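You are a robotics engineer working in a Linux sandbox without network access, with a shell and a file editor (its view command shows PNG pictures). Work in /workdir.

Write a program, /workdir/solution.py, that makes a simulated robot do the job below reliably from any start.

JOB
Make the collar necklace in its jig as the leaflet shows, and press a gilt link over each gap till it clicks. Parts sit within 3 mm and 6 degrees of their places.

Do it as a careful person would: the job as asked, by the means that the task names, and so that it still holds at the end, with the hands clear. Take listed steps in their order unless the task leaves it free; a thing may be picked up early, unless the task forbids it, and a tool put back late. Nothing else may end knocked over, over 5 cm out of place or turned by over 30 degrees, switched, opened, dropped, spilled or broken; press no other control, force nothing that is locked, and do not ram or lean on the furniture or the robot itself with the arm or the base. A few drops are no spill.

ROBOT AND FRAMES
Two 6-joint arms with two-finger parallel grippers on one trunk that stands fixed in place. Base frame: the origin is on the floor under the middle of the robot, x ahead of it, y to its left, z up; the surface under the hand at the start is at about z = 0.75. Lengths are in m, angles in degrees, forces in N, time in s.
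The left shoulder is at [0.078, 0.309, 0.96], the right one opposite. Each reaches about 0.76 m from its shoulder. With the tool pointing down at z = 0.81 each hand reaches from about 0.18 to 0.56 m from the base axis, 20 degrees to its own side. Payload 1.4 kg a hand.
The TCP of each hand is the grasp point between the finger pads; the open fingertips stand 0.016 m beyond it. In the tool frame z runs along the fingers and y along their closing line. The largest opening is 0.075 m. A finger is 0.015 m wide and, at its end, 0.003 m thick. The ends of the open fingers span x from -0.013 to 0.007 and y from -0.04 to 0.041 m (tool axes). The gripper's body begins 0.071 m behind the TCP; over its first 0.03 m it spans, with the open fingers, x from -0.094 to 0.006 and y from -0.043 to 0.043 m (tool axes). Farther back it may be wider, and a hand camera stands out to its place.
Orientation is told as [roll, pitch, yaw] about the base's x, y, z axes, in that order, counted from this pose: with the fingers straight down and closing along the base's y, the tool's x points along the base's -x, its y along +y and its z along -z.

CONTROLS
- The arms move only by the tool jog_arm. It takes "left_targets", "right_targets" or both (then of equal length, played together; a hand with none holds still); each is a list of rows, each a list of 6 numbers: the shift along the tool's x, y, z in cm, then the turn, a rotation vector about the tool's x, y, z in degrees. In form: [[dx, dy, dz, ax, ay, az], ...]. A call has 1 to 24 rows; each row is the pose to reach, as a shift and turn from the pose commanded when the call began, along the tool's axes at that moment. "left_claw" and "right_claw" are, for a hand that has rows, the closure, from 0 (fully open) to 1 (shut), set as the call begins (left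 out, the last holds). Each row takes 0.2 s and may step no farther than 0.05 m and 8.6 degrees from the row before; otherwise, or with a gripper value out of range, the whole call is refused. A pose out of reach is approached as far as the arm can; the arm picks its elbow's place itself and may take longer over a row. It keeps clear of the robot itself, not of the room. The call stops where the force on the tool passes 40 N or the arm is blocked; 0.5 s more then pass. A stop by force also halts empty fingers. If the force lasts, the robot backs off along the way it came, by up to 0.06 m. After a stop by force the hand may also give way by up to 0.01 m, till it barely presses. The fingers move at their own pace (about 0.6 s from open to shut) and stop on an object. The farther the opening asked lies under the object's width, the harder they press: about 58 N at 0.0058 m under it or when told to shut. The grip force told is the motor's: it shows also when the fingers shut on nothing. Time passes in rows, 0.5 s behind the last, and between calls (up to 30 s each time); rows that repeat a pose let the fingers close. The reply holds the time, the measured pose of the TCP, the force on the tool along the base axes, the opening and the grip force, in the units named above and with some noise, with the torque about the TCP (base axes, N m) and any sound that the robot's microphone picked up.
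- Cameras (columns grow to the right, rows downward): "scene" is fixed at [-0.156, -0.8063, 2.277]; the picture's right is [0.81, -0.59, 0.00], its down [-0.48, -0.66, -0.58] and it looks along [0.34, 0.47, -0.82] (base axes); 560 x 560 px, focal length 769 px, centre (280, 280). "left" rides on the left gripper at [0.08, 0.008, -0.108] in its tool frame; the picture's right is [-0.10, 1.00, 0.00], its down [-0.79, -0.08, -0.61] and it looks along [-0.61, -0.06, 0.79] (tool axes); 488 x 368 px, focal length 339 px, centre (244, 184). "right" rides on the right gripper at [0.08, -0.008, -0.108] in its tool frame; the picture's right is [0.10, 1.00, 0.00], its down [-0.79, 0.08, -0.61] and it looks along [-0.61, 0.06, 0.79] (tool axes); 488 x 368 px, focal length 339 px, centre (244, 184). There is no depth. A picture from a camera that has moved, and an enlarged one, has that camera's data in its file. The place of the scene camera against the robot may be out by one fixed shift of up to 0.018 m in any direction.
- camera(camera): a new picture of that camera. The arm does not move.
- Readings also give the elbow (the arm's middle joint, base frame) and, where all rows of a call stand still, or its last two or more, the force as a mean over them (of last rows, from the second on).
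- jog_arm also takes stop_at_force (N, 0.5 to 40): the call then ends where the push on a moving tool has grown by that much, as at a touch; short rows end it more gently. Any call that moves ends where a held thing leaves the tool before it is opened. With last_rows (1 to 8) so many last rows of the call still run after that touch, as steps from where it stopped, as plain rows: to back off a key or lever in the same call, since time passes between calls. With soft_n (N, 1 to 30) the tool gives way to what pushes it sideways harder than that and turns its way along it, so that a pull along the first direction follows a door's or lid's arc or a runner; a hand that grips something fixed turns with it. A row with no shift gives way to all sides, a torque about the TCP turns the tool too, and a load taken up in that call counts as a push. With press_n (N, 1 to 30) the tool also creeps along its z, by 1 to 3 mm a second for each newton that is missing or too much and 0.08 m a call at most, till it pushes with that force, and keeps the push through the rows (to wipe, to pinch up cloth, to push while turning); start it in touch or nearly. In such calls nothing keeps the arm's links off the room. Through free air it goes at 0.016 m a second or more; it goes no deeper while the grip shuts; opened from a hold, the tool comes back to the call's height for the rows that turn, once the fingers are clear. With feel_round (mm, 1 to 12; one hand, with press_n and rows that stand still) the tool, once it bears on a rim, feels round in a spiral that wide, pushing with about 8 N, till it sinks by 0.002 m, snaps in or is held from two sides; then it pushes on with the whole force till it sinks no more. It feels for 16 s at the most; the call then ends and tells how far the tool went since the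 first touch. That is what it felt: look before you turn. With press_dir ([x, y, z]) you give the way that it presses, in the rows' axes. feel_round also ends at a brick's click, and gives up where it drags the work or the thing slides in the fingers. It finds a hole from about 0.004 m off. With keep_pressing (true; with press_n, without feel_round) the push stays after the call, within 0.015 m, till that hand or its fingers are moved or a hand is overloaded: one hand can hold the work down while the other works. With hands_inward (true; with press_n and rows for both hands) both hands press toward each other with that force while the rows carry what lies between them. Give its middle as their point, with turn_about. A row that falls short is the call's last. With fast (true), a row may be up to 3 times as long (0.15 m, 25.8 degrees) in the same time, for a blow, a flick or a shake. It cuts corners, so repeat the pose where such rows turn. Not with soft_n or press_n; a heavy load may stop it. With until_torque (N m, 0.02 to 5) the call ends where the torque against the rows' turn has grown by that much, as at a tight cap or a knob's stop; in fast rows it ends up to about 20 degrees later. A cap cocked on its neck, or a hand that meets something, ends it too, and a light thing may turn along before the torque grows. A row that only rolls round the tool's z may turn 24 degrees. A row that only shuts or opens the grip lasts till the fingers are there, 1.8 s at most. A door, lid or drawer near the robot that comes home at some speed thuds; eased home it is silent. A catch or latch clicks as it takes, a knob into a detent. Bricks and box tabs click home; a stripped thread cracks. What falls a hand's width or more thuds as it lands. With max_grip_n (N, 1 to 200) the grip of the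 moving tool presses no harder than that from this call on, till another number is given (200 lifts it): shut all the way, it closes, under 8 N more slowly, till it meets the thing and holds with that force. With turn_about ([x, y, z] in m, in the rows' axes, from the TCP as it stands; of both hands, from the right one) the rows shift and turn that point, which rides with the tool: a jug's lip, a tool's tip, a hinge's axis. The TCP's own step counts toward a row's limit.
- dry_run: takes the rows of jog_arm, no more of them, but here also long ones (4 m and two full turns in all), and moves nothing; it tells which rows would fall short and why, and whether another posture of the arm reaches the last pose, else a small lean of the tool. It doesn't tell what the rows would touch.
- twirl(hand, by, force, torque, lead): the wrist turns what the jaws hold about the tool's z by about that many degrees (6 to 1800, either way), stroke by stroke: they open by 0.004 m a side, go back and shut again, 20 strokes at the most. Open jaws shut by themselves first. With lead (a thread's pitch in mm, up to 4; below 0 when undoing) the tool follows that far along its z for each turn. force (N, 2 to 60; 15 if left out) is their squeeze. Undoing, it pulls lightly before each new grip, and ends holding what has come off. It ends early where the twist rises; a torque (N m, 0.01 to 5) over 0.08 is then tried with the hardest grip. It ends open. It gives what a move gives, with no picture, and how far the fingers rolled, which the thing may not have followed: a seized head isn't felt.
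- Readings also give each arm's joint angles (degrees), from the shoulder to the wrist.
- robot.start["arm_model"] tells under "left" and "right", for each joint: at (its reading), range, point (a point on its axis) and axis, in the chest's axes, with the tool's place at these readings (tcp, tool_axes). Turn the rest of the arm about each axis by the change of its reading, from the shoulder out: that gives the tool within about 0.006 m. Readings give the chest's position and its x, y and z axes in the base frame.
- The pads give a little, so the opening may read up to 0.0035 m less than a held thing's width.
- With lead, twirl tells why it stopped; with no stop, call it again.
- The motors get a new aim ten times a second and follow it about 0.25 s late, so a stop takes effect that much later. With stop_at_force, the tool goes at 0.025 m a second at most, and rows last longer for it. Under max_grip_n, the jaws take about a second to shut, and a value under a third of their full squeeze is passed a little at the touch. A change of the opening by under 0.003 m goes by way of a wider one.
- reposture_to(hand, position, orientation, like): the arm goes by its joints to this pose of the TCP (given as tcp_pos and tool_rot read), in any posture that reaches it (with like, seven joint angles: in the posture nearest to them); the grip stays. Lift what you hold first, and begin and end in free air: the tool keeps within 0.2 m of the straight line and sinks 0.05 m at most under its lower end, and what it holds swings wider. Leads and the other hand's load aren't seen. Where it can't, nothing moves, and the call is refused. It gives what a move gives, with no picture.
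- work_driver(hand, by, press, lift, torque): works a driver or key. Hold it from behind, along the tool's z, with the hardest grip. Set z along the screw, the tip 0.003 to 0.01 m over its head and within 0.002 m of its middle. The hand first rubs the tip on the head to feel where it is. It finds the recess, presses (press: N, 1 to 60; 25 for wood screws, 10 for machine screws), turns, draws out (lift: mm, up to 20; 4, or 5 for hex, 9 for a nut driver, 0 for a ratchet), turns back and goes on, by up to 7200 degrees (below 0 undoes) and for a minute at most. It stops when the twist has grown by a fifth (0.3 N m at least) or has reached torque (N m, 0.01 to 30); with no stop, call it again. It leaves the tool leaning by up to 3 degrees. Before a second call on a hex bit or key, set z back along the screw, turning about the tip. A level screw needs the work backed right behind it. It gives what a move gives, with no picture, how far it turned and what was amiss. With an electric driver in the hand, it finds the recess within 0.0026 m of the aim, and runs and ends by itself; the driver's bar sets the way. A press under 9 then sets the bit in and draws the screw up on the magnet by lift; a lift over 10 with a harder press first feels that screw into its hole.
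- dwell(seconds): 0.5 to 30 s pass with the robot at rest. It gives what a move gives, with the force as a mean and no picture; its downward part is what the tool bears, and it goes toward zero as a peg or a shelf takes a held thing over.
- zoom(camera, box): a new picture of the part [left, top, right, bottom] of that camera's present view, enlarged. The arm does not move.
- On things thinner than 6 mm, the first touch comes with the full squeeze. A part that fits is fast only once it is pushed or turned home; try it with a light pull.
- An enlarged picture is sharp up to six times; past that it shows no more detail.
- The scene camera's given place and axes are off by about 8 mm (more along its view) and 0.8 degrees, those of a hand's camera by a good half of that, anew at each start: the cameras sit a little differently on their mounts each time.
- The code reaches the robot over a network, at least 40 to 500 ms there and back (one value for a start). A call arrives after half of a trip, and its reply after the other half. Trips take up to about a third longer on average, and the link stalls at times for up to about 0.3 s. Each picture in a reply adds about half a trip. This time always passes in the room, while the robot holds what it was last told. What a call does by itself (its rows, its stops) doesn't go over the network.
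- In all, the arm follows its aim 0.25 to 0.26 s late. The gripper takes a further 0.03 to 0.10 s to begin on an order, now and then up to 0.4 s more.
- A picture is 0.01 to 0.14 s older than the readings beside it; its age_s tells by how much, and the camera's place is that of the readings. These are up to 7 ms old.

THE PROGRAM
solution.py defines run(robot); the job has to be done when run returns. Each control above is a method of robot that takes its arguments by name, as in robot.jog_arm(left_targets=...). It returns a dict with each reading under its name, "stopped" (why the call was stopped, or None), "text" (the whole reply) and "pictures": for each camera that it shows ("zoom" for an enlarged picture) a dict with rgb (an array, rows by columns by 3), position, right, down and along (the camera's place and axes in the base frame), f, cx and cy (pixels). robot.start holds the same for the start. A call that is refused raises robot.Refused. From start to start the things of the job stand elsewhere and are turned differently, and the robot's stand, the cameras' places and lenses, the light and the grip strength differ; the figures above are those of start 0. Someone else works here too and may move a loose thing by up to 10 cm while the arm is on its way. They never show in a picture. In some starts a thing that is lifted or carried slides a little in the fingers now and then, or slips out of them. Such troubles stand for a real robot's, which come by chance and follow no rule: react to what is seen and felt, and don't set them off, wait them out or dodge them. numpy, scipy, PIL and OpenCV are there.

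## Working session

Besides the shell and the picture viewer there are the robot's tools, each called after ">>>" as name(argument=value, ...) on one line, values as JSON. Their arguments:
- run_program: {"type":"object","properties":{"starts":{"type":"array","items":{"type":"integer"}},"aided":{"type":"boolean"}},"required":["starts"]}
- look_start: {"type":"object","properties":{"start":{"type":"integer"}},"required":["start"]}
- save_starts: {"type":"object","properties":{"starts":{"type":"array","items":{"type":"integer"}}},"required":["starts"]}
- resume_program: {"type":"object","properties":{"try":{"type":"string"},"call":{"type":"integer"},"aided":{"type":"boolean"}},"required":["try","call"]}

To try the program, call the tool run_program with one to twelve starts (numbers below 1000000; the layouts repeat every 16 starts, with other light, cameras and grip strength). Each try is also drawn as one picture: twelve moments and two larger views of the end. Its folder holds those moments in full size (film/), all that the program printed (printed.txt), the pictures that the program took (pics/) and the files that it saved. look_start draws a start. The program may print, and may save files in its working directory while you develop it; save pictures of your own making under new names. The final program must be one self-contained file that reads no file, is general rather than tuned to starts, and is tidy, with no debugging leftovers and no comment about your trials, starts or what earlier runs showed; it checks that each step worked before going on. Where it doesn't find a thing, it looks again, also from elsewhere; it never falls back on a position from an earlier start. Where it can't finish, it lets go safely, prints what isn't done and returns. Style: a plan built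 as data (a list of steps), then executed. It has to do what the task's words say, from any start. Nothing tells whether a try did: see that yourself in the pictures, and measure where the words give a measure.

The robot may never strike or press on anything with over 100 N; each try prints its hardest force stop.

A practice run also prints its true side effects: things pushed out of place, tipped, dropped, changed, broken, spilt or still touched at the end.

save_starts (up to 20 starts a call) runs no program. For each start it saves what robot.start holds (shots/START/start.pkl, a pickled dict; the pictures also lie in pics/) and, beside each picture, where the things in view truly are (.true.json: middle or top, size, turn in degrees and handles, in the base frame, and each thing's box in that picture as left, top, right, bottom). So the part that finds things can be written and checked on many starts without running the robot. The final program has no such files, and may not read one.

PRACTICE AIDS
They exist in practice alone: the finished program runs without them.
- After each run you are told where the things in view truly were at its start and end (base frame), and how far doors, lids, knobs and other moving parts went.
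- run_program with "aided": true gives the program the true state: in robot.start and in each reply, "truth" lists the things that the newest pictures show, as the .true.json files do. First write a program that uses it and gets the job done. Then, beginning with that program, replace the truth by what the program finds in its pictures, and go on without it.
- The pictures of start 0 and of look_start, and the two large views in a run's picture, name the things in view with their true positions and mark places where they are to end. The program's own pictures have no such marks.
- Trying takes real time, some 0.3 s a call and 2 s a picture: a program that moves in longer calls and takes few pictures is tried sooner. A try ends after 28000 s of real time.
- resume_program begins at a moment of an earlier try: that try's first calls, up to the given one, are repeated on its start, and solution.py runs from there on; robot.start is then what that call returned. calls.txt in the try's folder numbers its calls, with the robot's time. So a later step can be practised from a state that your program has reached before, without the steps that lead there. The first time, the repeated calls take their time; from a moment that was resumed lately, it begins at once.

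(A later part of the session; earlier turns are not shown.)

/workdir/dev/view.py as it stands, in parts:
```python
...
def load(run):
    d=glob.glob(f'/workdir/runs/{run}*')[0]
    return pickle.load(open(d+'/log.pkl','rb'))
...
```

View /workdir/pics/a.png

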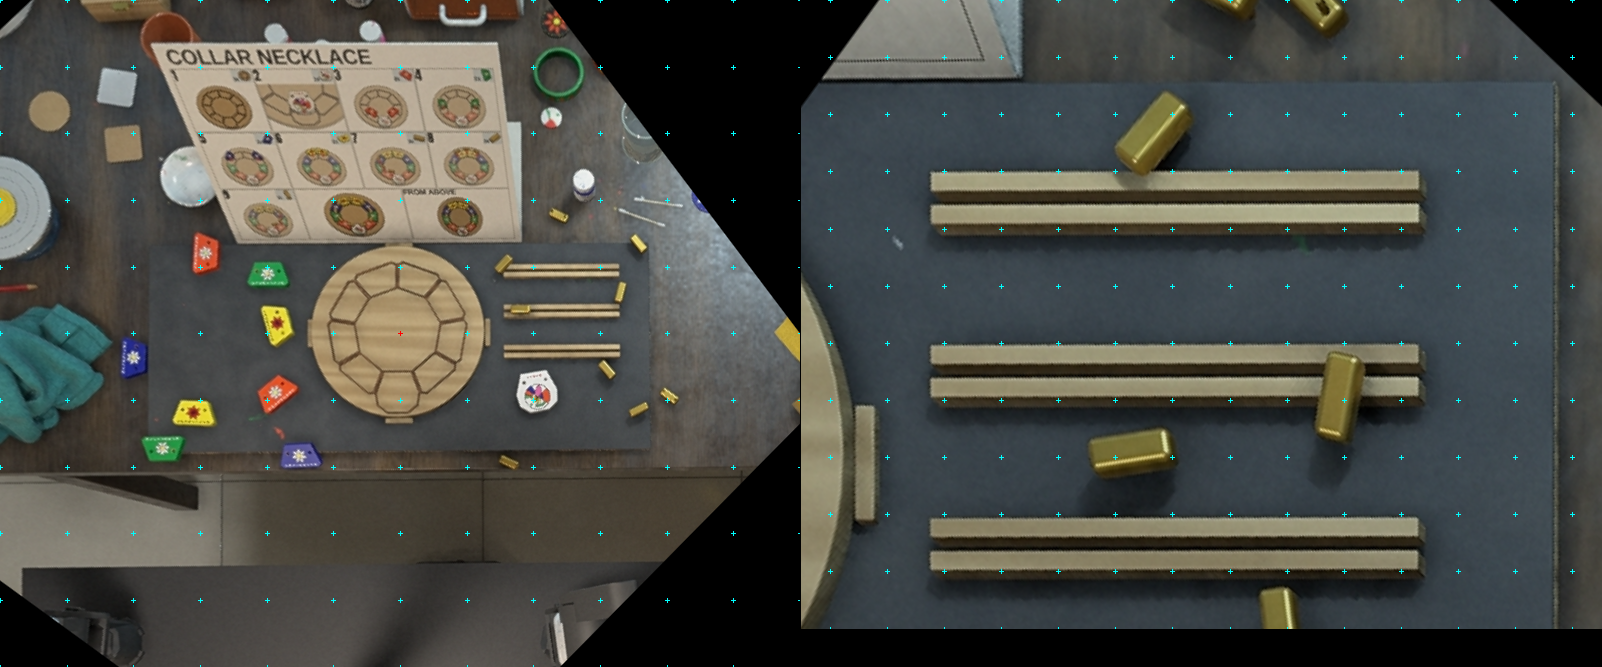

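View /workdir/pics/b.png

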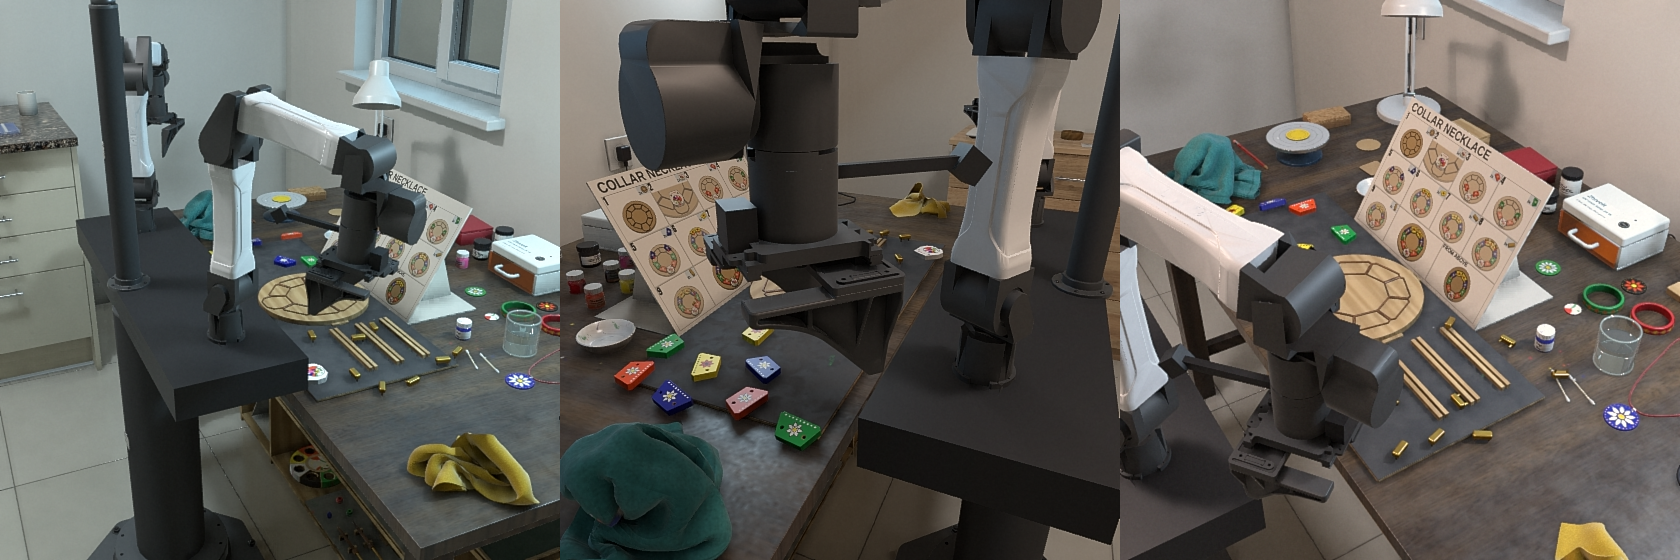

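```bash
cd /workdir; ls; ls dev runs; echo ------; cat dev/base.py; echo ------; cat dev/kin.py; echo -----; cat dev/view.py
```

```text
dev
pics
runs
shots
solution.py
start0
dev:
base.py
c1.py
c2.py
c3.py
c4.py
cal.pkl
e1.py
e2.py
e3.py
e4.py
e5.py
f1.py
g1.py
g2.py
g3.py
kin.py
kin0.py
view.py
vis0.py

runs:
002_start1
003_start0
004_start7
005_start14
006_start0
006_start14
006_start2
007_start0
007_start14
007_start2
008_start10
009_start17
009_start18
009_start19
009_start20
009_start21
009_start22
009_start23
009_start24
009_start25
009_start27
009_start28
009_start29
------
import numpy as np, cv2, pickle, time
from scipy.spatial.transform import Rotation as Rot
R0=np.diag([-1.,1,-1])
def Rrpy(rpy): return Rot.from_euler('xyz',rpy,degrees=True).as_matrix()@R0
def rpy_of(R): return Rot.from_matrix(R@R0).as_euler('xyz',degrees=True)
class Ex:
    def __init__(s,robot):
        s.r=robot; s.last=robot.start; s.log=[]; s.cmd={}
        for h in ('left','right'): s.cmd[h]=s.pose(h)
        s.rec('start',robot.start)
    def pose(s,h): return np.array(s.last[h+'_tcp_pos']),Rrpy(s.last[h+'_tool_rot'])
    def rec(s,tag,r):
        if 'left_tcp_pos' in r: s.last=r
        d={k:v for k,v in s.last.items() if k not in('pictures','truth')}; d.update(r); d['tag']=tag; d['cmd']=dict(s.cmd)
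        s.log.append(d); return r
    def save(s): pickle.dump(s.log,open('log.pkl','wb'))
    def repo(s,h,p,rpy,**k):
        r=s.r.reposture_to(hand=h,position=list(map(float,p)),orientation=list(map(float,rpy)),**k)
        s.cmd[h]=(np.array(p,float),Rrpy(rpy)); return s.rec('repo',r)
    def go(s,h,p,rpy=None,claw=None,step=0.03,hold=0,tag='go',**k):
        p=np.array(p,float); R=s.cmd[h][1] if rpy is None else Rrpy(rpy)
        p0,Ra=s.cmd[h]; rv=Rot.from_matrix(Ra.T@R).as_rotvec(degrees=True)
        n=int(max(1,np.ceil(np.linalg.norm(p-p0)/step),np.ceil(np.linalg.norm(rv)/8)))
        n=min(n,24-hold)
        d=Ra.T@(p-p0)*100
        rows=[[float(x) for x in np.r_[d,rv]*(i+1)/n] for i in range(n)]
        rows+=[rows[-1]]*hold
        a={h+'_targets':rows}; a.update(k)
        if claw is not None: a[h+'_claw']=claw
        r=s.r.jog_arm(**a); s.cmd[h]=(p,R); return s.rec(tag,r)
    def cam(s,c,tag=''): return s.rec('cam '+tag,s.r.camera(camera=c))
    def zoom(s,c,b,tag=''): return s.rec('zoom '+c+' '+tag,s.r.zoom(camera=c,box=[int(x) for x in b]))
    def zat(s,c,P,half,tag=''):
        if c=='scene': q=s.r.start['pictures'][c]; pos=q['position'];A=np.array([q['right'],q['down'],q['along']])
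        else:
            q=s.r.start['pictures'][c]; p0=np.array(s.r.start[c+'_tcp_pos']);Ra=Rrpy(s.r.start[c+'_tool_rot'])
            p,R=s.pose(c); pos=p+R@Ra.T@(q['position']-p0); A=np.array([q['right'],q['down'],q['along']])@Ra@R.T
        v=A@(np.array(P)-pos); u=v[:2]/v[2]*q['f']+[q['cx'],q['cy']]
        H,W=q['rgb'].shape[:2]
        u=np.clip(u,half,[W-half,H-half])
        return s.zoom(c,[u[0]-half,u[1]-half,u[0]+half,u[1]+half],tag)
    def show(s,h,t=''):
        p,R=s.pose(h); l=s.last
        print(t,'t',l['clock'],'p',p,'err',np.round((p-s.cmd[h][0])*1000,1),np.round(Rot.from_matrix(R@s.cmd[h][1].T).as_rotvec(degrees=True),1),'F',l[h+'_wrist_force'],'w',l[h+'_grip_width'],l[h+'_grasp_force'],l['stopped'] or '')
    def jgo(s,h,p,rpy,claw=None,hold=0):
        q0=ik(h,*s.cmd[h]); q1=ik(h,np.array(p,float),Rrpy(rpy))
        n=1
        while True:
            W=[fk(h,q0+(q1-q0)*t) for t in np.linspace(0,1,n+1)]
            if all(np.linalg.norm(a[0]-b[0])<.045 and Rot.from_matrix(a[1].T@b[1]).magnitude()<.14 for a,b in zip(W,W[1:])): break
            n+=1
        W=W[1:]+[W[-1]]*hold
        while W:
            p0,Ra=s.cmd[h]; C,W=W[:24],W[24:]
            a={h+'_targets':[[float(x) for x in np.r_[Ra.T@(p-p0)*100,Rot.from_matrix(Ra.T@R).as_rotvec(degrees=True)]] for p,R in C]}
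            if claw is not None: a[h+'_claw']=claw
            r=s.r.jog_arm(**a); s.cmd[h]=C[-1]; s.rec('go',r)
------
import numpy as np
from scipy.spatial.transform import Rotation as Rot
BASE={'left':np.array([.06,.3,.96]),'right':np.array([.06,-.3,.96])}
LIM=np.radians([[-140,140],[-88,118],[2,175],[-88,88],[-88,88],[-118,118]])
L1,L2,L3,BEND=.264,.25224,.07395,np.radians(13.76)
TOOL=np.array([.044,0,.1663])
def ry(a): c,s=np.cos(a),np.sin(a); return np.array([[c,0,s],[0,1,0],[-s,0,c]])
def rz(a): c,s=np.cos(a),np.sin(a); return np.array([[c,-s,0],[s,c,0],[0,0,1]])
def rx(a): c,s=np.cos(a),np.sin(a); return np.array([[1,0,0],[0,c,-s],[0,s,c]])
def fk(h,q,full=False):
    P=[BASE[h]];A=[np.array([0,0,1.])]
    R=rz(q[0]); p=BASE[h]+R[:,0]*.02; P.append(p);A.append(R[:,1])
    R=R@ry(q[1]); p=p+R[:,2]*L1; P.append(p);A.append(R[:,1])
    R=R@ry(q[2]); p=p+(R@ry(-BEND))[:,2]*L2; P.append(p);A.append(R[:,1])
    R=R@ry(q[3]); p=p+R[:,2]*L3; P.append(p);A.append(R[:,0])
    R=R@rx(q[4]); P.append(p);A.append(R[:,2])
    R=R@rz(q[5]); p=p+R@TOOL
    return (p,R,np.array(P),np.array(A)) if full else (p,R)
def ik(h,p,R):
    w=p-R@TOOL-BASE[h]; q0=np.arctan2(w[1],w[0]); M=rz(-q0)@R
    z=M[:,2]; s=np.arctan2(z[0],z[2])%(2*np.pi); q4=-np.arcsin(z[1])
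    N=rx(-q4)@ry(-s)@M; q5=np.arctan2(N[1,0],N[0,0])
    r=np.hypot(w[0],w[1])-.02-L3*np.sin(s); zz=w[2]-L3*np.cos(s)
    c=(r*r+zz*zz-L1*L1-L2*L2)/(2*L1*L2)
    if abs(c)>1: return None
    e=np.arccos(c); q1=np.arctan2(r,zz)-np.arctan2(L2*np.sin(e),L1+L2*c)
    return np.array([q0,q1,e+BEND,s-q1-e-BEND,q4,q5])
-----
import pickle,sys,glob,numpy as np,cv2
from PIL import Image
def load(run):
    d=glob.glob(f'/workdir/runs/{run}*')[0]
    return pickle.load(open(d+'/log.pkl','rb'))
def pics(L): return [(i,e['tag'],list(e['pictures'].values())[0]) for i,e in enumerate(L) if e['tag'].startswith(('cam','zoom'))]
def mont(ims,name,cols=3,labels=None,scale=1):
    if scale!=1: ims=[cv2.resize(i,None,fx=scale,fy=scale,interpolation=cv2.INTER_AREA) for i in ims]
    H=max(i.shape[0] for i in ims);W=max(i.shape[1] for i in ims)
    cols=min(cols,len(ims)); rows=(len(ims)+cols-1)//cols
    M=np.zeros((rows*H,cols*W,3),np.uint8)
    for k,i in enumerate(ims):
        y,x=k//cols*H,k%cols*W
        if i.ndim==2: i=np.dstack([i]*3)
        M[y:y+i.shape[0],x:x+i.shape[1]]=i
        if labels: cv2.putText(M,str(labels[k]),(x+3,y+14),0,0.45,(255,0,255),1)
    Image.fromarray(M).save('/workdir/pics/'+name+'.png')
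if __name__=='__main__':
    P=pics(load(sys.argv[1]))
    if len(sys.argv)>3: P=eval('P['+sys.argv[3]+']')
    mont([p['rgb'] for _,_,p in P],sys.argv[2],int(sys.argv[4]) if len(sys.argv)>4 else 3,[f'{i} {t}' for i,t,_ in P],float(sys.argv[5]) if len(sys.argv)>5 else 1)
```

```bash
cd /workdir; cat dev/vis0.py; echo ------; cat dev/c4.py; echo -----; cat dev/e5.py
```

```text
import numpy as np, cv2
from scipy.spatial.transform import Rotation as Rot
from kin import *
def rv(v): return cv2.Rodrigues(np.asarray(v,float))[0]
RIN=.06328
def outline(half): h=np.array(half)/1000; return np.r_[h,h[::-1]*[-1,1]]
SMALL=outline([(18.95,0),(30.0,30.3),(26.2,34)])
BIG=outline([(18.95,0),(30.0,30.3),(27.1,47.4),(14.0,57.4)])
def offset(P,d):
    e=np.roll(P,-1,0)-P; e/=np.linalg.norm(e,axis=1)[:,None]; n=np.c_[e[:,1],-e[:,0]]; m=np.roll(n,1,0)
    return P+d*(n+m)/(1+(n*m).sum(1))[:,None]
def rims(rin=RIN,SMALL=SMALL,BIG=BIG,a=.001,b=.0035,hh=.003):
    X=[];T=[]
    for k in range(9):
        P=(BIG if k==0 else SMALL)+[0,rin]; R=rz(np.radians(90+40*k))
        A,B=offset(P,a),offset(P,b); n=len(P)
        for i in range(n):
            j=(i+1)%n
            if i==n-2: continue
            P0=(BIG if k==0 else SMALL); e=P[j]-P[i]; L=np.linalg.norm(e); e=e/L
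            if L<.01: continue
            nn=np.array([e[1],-e[0]])
            for t in np.linspace(.15,.85,6 if L>.022 else 3):
                p=P[i]+e*L*t; 
                bb=b if i else 2*(-p@nn)-a; c=[[*(p+nn*a),0],[*(p+nn*a),hh],[*(p+nn*bb),hh],[*(p+nn*bb),0]]
                X.append(np.array(c)@R.T);T.append(R@[*e,0])
    return np.array(X),np.array(T)
RX,RT=rims()
class Cam:
    def __init__(s,p):
        s.c=np.array(p['position'],float); U,_,V=np.linalg.svd(np.array([p['right'],p['down'],p['along']])); s.M=U@V
        s.f=p['f']; s.o=np.array([p['cx']-.5,p['cy']-.5]); s.rgb=p['rgb']; s.k=0
    def proj(s,X):
        v=(X-s.c)@s.M.T; u=v[...,:2]/np.maximum(v[...,2:],1e-3)
        return u*(1+s.k*(u*u).sum(-1,keepdims=True))*s.f+s.o
def samp(im,u): u=u.astype(np.float32); return cv2.remap(im,u[...,0],u[...,1],cv2.INTER_LINEAR,borderValue=0)
def feats(cam):
    im=cv2.GaussianBlur(cam.rgb.astype(np.float32),(0,0),.7)
    lum=np.log(im[...,1]+im[...,0]*.5+10); warm=(im[...,0]-im[...,2])/(im[...,0]+im[...,2]+20)
    return lum,warm
def coarse(cam,J):
    lum,warm=feats(cam); k=max(5,int(.012*cam.f/np.linalg.norm(cam.c-J))|1)
    d=cv2.morphologyEx(lum,cv2.MORPH_BLACKHAT,cv2.getStructuringElement(cv2.MORPH_ELLIPSE,(k,k))).clip(0,.6)*(warm>.05)
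    d=cv2.GaussianBlur(d,(0,0),3)-cv2.GaussianBlur(d,(0,0),10)
    best=None;M0=cam.M.copy();c0=cam.c.copy()
    for a in np.radians(np.arange(-8,9,2)):
      for sc in(-.01,0,.01):
        cam.M=rz(a)@M0; cam.c=c0+M0[2]*sc; u=cam.proj(RX.mean(1)+J)
        g=np.stack(np.meshgrid(np.arange(-70,71,3),np.arange(-70,71,3)),-1).reshape(-1,1,2)
        s=samp(d,u[None]+g).sum(1); i=s.argmax()
        if best is None or s[i]>best[0]: best=(s[i],a,g[i,0],sc,u+g[i,0])
    _,a,g,sc,y=best; cam.M=rz(a)@M0;cam.c=c0+M0[2]*sc
    cam.c=cam.c-(cam.M[0]*g[0]+cam.M[1]*g[1])/cam.f*((J-cam.c)@cam.M[2])
def match(cam,J,rng,F):
    lum,warm=F
    U=cam.proj(RX+J); t=cam.proj(RX[:,0]+RT*.001+J)-U[:,0]; t/=np.linalg.norm(t,axis=1)[:,None]; n=np.c_[t[:,1],-t[:,0]]
    s=(U*n[:,None]).sum(2); I=np.arange(len(U)); lo,hi=s.argmin(1),s.argmax(1)
    d=np.arange(-rng,rng+.1,.25)[None,:,None]*n[:,None]; w=n[:,None]*.75
    a=U[I,lo][:,None]+d;b=U[I,hi][:,None]+d
    ga=samp(lum,a-w)-samp(lum,a+w);gb=samp(lum,b+w)-samp(lum,b-w)
    sc=(ga+gb)*(np.minimum(ga,gb)>.02)*(samp(warm,a-3*w)>.04)*(samp(warm,b+3*w)>.04)
    k=sc.argmax(1); ok=(sc[I,k]>.12)&(k>0)&(k<sc.shape[1]-1)
    return ok,lo,hi,n,((a+b)/2)[I,k]
def fit(cam,J):
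    F=feats(cam)
    for rng in (14,10,7,4,2.5,2):
        ok,lo,hi,n,y=match(cam,J,rng,F); I=np.arange(len(ok)); X=((RX[I,lo]+RX[I,hi])/2+J)[ok]; nn=n[ok];yy=y[ok]
        if ok.sum()<20: return None
        for it in range(4):
            r=((cam.proj(X)-yy)*nn).sum(1); v=(X-cam.c)@cam.M.T
            g=cam.f*np.c_[nn/v[:,2:],-(nn*v[:,:2]).sum(1)/v[:,2]**2]@cam.M
            A=np.c_[g,np.cross(X-cam.c,g)]; w=1/(1+(r/(rng/4))**2)**2
            H=A.T@(A*w[:,None]); x=np.linalg.solve(H,A.T@(w*r))
            cam.c=cam.c+x[:3]; cam.M=cam.M@rv(x[3:]).T
    return dict(n=ok.sum(),rms=np.median(abs(r))*1.48,H=H,m=(ok,lo,hi,n,y))
------
from c3 import *
import kin
G=list(groups())
for run,h,O in G:
    L=load(run)
    for o in O:
        e=L[o['i']]; qp=ik(h,np.array(L[o['i']-2][h+'_tcp_pos']),Rrpy(L[o['i']-2][h+'_tool_rot'])); 
        # pose at picture time from the camera's told place
        o['dir']=np.tanh(np.degrees(o['q']-qp)/.5)
    Rc=Rot.from_matrix([o['R'].T@o['M0'].T for o in O]).mean().as_matrix(); tc=np.median([o['R'].T@(o['c0']-o['p']) for o in O],0)
    dd=[]
    for o in O:
        R=o['M0'].T@Rc.T; p=o['c0']-R@tc; dd.append(p-o['p']); o['q']=ik(h,p,R)
    print(h,tc.round(5),Rc.T.round(4).tolist(),(np.std(dd,0)*1000).round(2))
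SIG=dict(off=[2]*6,c=[.1,.3,.3,.3,.3],ct=[7]*3,cr=[.5]*3,s=[3],bt=[10]*3,br=[1,1],ln=[3,3,3],bk=[.3]*6,sg=[.3]*3)
def run1(O,h,keys,fixs=None):
    sig=np.concatenate([SIG[k] for k in keys])
    def un(x):
        d={k:np.zeros(len(v)) for k,v in SIG.items()};i=0
        for k in keys: n=len(SIG[k]); d[k]=x[i:i+n]; i+=n
        if fixs is not None: d['s'][0]=fixs
        return d
    def res(x,raw=False):
        d=un(x);R=[]
        for o in O:
            q=o['q']; dq=np.radians(d['off']+np.r_[0,d['c']]*o['tau']+d['bk']*o['dir']+np.r_[0,0,0,d['sg']]*np.tanh(o['tau']/.05))
            p0,R0=fk(h,q);p1,R1,P,A=fk(h,q+dq,True)
            for j in range(3): v=P[j+2]-P[j+1]; p1=p1+v/np.linalg.norm(v)*d['ln'][j]/1000
            B=rv(np.radians([*d['br'],0])); p1=BASE[h]+B@(p1-BASE[h])+d['bt']/1000;R1=B@R1
            c=p1+R1@(R0.T@(o['c0']-p0)+d['ct']/1000); M=o['M0']@R0@rv(np.radians(d['cr'])).T@R1.T
            cm=o['J']+(o['cam'].c-o['J'])*(1+d['s'][0]/100); w=cv2.Rodrigues(o['cam'].M.T@M)[0][:,0]
            R.append(np.r_[(cm-c+np.cross(w,p1-c))*1000,np.degrees(w)*(1 if raw else 5)])
        return np.array(R) if raw else np.r_[np.concatenate(R)/.5,x/sig]
    s=least_squares(res,np.zeros(len(sig)),max_nfev=6)
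    print('  ',round(s.cost),res(s.x,True).std(0).round(2),' '.join(f'{k}{v.round(2).tolist()}' for k,v in un(s.x).items() if k in keys).replace(', ',' '))
for run,h,O in G:
    print(run,h)
    run1(O,h,['off','c','ct','cr','s','bt'])
    run1(O,h,['off','c','ct','cr','s','bt','br','ln','bk','sg'])
-----
def look(e,h,T,az,el,d):
    # camera looks at T along azimuth az, el degrees from straight down
    R=Rrpy([0,37.6-el,az]); al=R@np.array([-.61,0,.79]); p=np.array(T)-al*d-R@np.array([.08,0,-.108])
    q=ik(h,p,R)
    if q is None or np.any(q<LIM[:,0]+.03) or np.any(q>LIM[:,1]-.03) or q[2]<.5: return False
    e.jgo(h,p,rpy_of(R),claw=.97,hold=2); return True
def run(robot):
    e=Ex(robot)
    try:
        park={'left':([0.15,0.5,1.0],[0,0,50]),'right':([0.15,-0.5,1.0],[0,0,-50])}
        for h in park: e.jgo(h,*park[h])
        e.cam('scene')
        for h,s in (('left',1),('right',-1)):
            for T,az,els,d in (([.43,-.02,.77],-s*45,(35,40,45),.42),([.33,s*.3,.76],0,(15,20,25,30),.36),([.53,s*.3,.76],0,(35,40,45),.38),([.27,s*.03,.76],-s*55,(25,30,35,40),.36)):
                if any(look(e,h,T,az,el,d) for el in els):
                    e.cam(h,h)
                    if s<0 and az==0: e.zoom(h,[10,50,270,245]); e.zoom(h,[218,50,478,245])
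                else: print('no',h,T)
            if s<0:
                if look(e,h,[.66,0,.85],20,65,.45): e.zoom(h,[40,20,448,328],'leaflet')
            else: e.jgo(h,*park[h])
    finally: e.save()
```

View /workdir/start0/pics/000_scene.png

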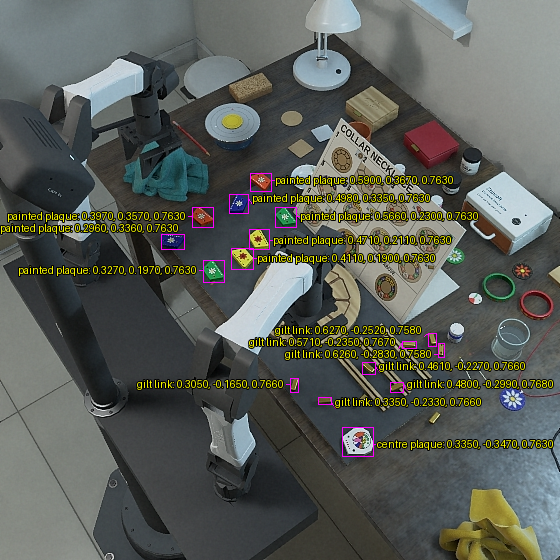

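```bash
cd /workdir/dev; python3 view.py 009_start17 a 1: 4 0.9; python3 view.py 005_start14 b 4:16 4 0.9; python3 - <<'E'
from view import *
L=load('009_start17')
print(L[0].keys()); 
for t in L[0]['truth']: print(t)
print(L[3]['text'])
print(L[0]['arm_model'])
E
```

```text
dict_keys(['stopped', 'text', 'clock', 'left_tcp_pos', 'left_tool_rot', 'left_wrist_force', 'left_wrist_torque', 'left_grip_width', 'left_grasp_force', 'left_joint angles', 'left_elbow', 'right_tcp_pos', 'right_tool_rot', 'right_wrist_force', 'right_wrist_torque', 'right_grip_width', 'right_grasp_force', 'right_joint angles', 'right_elbow', 'chest position', 'chest axes', 'arm_model', 'truth', 'pictures', 'tag', 'cmd'])
{'name': 'centre plaque', 'centre': [0.318, -0.339, 0.763], 'size': [0.06, 0.057, 0.011], 'yaw': -166.0, 'tilt': 0, 'foot_top_z': [0.758, 0.769]}
{'name': 'painted plaque', 'centre': [0.417, 0.316, 0.763], 'size': [0.06, 0.034, 0.011], 'yaw': -105.0, 'tilt': 0, 'foot_top_z': [0.758, 0.769]}
{'name': 'painted plaque', 'centre': [0.567, 0.312, 0.763], 'size': [0.06, 0.034, 0.011], 'yaw': -22.0, 'tilt': 0, 'foot_top_z': [0.758, 0.769]}
{'name': 'painted plaque', 'centre': [0.294, 0.162, 0.763], 'size': [0.06, 0.034, 0.011], 'yaw': 38.0, 'tilt': 0, 'foot_top_z': [0.758, 0.769]}
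{'name': 'painted plaque', 'centre': [0.507, 0.136, 0.763], 'size': [0.06, 0.034, 0.011], 'yaw': 102.0, 'tilt': 0, 'foot_top_z': [0.758, 0.769]}
{'name': 'painted plaque', 'centre': [0.305, 0.273, 0.763], 'size': [0.06, 0.034, 0.011], 'yaw': -160.0, 'tilt': 0, 'foot_top_z': [0.758, 0.769]}
{'name': 'painted plaque', 'centre': [0.405, 0.124, 0.763], 'size': [0.06, 0.034, 0.011], 'yaw': -42.0, 'tilt': 0, 'foot_top_z': [0.758, 0.769]}
{'name': 'painted plaque', 'centre': [0.29, 0.085, 0.763], 'size': [0.06, 0.034, 0.011], 'yaw': -82.0, 'tilt': 0, 'foot_top_z': [0.758, 0.769]}
{'name': 'painted plaque', 'centre': [0.521, 0.221, 0.763], 'size': [0.06, 0.034, 0.011], 'yaw': 125.0, 'tilt': 0, 'foot_top_z': [0.758, 0.769]}
{'name': 'gilt link', 'centre': [0.582, -0.282, 0.766], 'size': [0.031, 0.021, 0.017], 'yaw': 8.0, 'tilt': 0, 'foot_top_z': [0.758, 0.775]}
{'name': 'gilt link', 'centre': [0.568, -0.406, 0.766], 'size': [0.031, 0.021, 0.017], 'yaw': 20.0, 'tilt': 0, 'foot_top_z': [0.758, 0.775]}
{'name': 'gilt link', 'centre': [0.516, -0.281, 0.764], 'size': [0.031, 0.021, 0.017], 'yaw': -155.0, 'tilt': 90, 'foot_top_z': [0.749, 0.779]}
{'name': 'gilt link', 'centre': [0.45, -0.333, 0.766], 'size': [0.031, 0.021, 0.017], 'yaw': 126.0, 'tilt': 0, 'foot_top_z': [0.758, 0.775]}
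{'name': 'gilt link', 'centre': [0.295, -0.259, 0.766], 'size': [0.031, 0.021, 0.017], 'yaw': -37.0, 'tilt': 0, 'foot_top_z': [0.758, 0.775]}
{'name': 'gilt link', 'centre': [0.52, -0.429, 0.761], 'size': [0.031, 0.021, 0.017], 'yaw': 56.0, 'tilt': 99, 'foot_top_z': [0.742, 0.78]}
{'name': 'gilt link', 'centre': [0.4, -0.267, 0.764], 'size': [0.031, 0.021, 0.017], 'yaw': 99.0, 'tilt': 90, 'foot_top_z': [0.749, 0.779]}
taken
{'left': {'at': [-18.62, 6.02, 0.0, 99.67, 74.54, 90.98, -18.63], 'range': [[-148.0, 173.0], [-88.0, 118.0], [0.0, 0.0], [2.0, 175.0], [-88.0, 88.0], [2.0, 178.0], [-118.0, 118.0]], 'point': [[0.06, 0.3, -0.0409], [0.079, 0.3064, 0.0], [0.079, 0.3064, 0.0], [0.1052, 0.3152, 0.2625], [0.3441, 0.3957, 0.2541], [0.3812, 0.4083, 0.1799], [0.3435, 0.3962, 0.1448]], 'axis': [[0.0, 0.0, -1.0], [-0.3194, 0.9476, 0.0], [0.0, 0.0, 0.0], [-0.3194, 0.9476, 0.0], [-0.3194, 0.9476, 0.0], [0.9476, 0.3194, -0.0039], [0.0091, -0.0149, 0.9998]], 'slides': [False, False, False, False, False, False, False], 'tcp': [0.2983, 0.3981, 0.0142], 'tool_axes': [[-1.0, 0.0, 0.0092], [0.0002, 0.9999, 0.0149], [-0.0091, 0.0149, -0.9998]]}, 'right': {'at': [8.33, 3.11, 0.0, 96.52, 80.33, 89.7, 8.39], 'range': [[-148.0, 173.0], [-88.0, 118.0], [0.0, 0.0], [2.0, 175.0], [-88.0, 88.0], [2.0, 178.0], [-118.0, 118.0]], 'point': [[0.06, -0.3, -0.0409], [0.0798, -0.2971, 0.0], [0.0798, -0.2971, 0.0], [0.0939, -0.295, 0.2636], [0.3429, -0.2585, 0.2818], [0.382, -0.2528, 0.2078], [0.3429, -0.2584, 0.1725]], 'axis': [[0.0, 0.0, 1.0], [-0.145, 0.9894, 0.0], [0.0, 0.0, 0.0], [-0.145, 0.9894, 0.0], [-0.145, 0.9894, 0.0], [-0.9894, -0.145, -0.0008], [0.0, 0.0054, -1.0]], 'slides': [False, False, False, False, False, False, False], 'tcp': [0.2989, -0.2576, 0.0415], 'tool_axes': [[-1.0, 0.001, 0.0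], [0.001, 1.0, 0.0054], [0.0, 0.0054, -1.0]]}}
```

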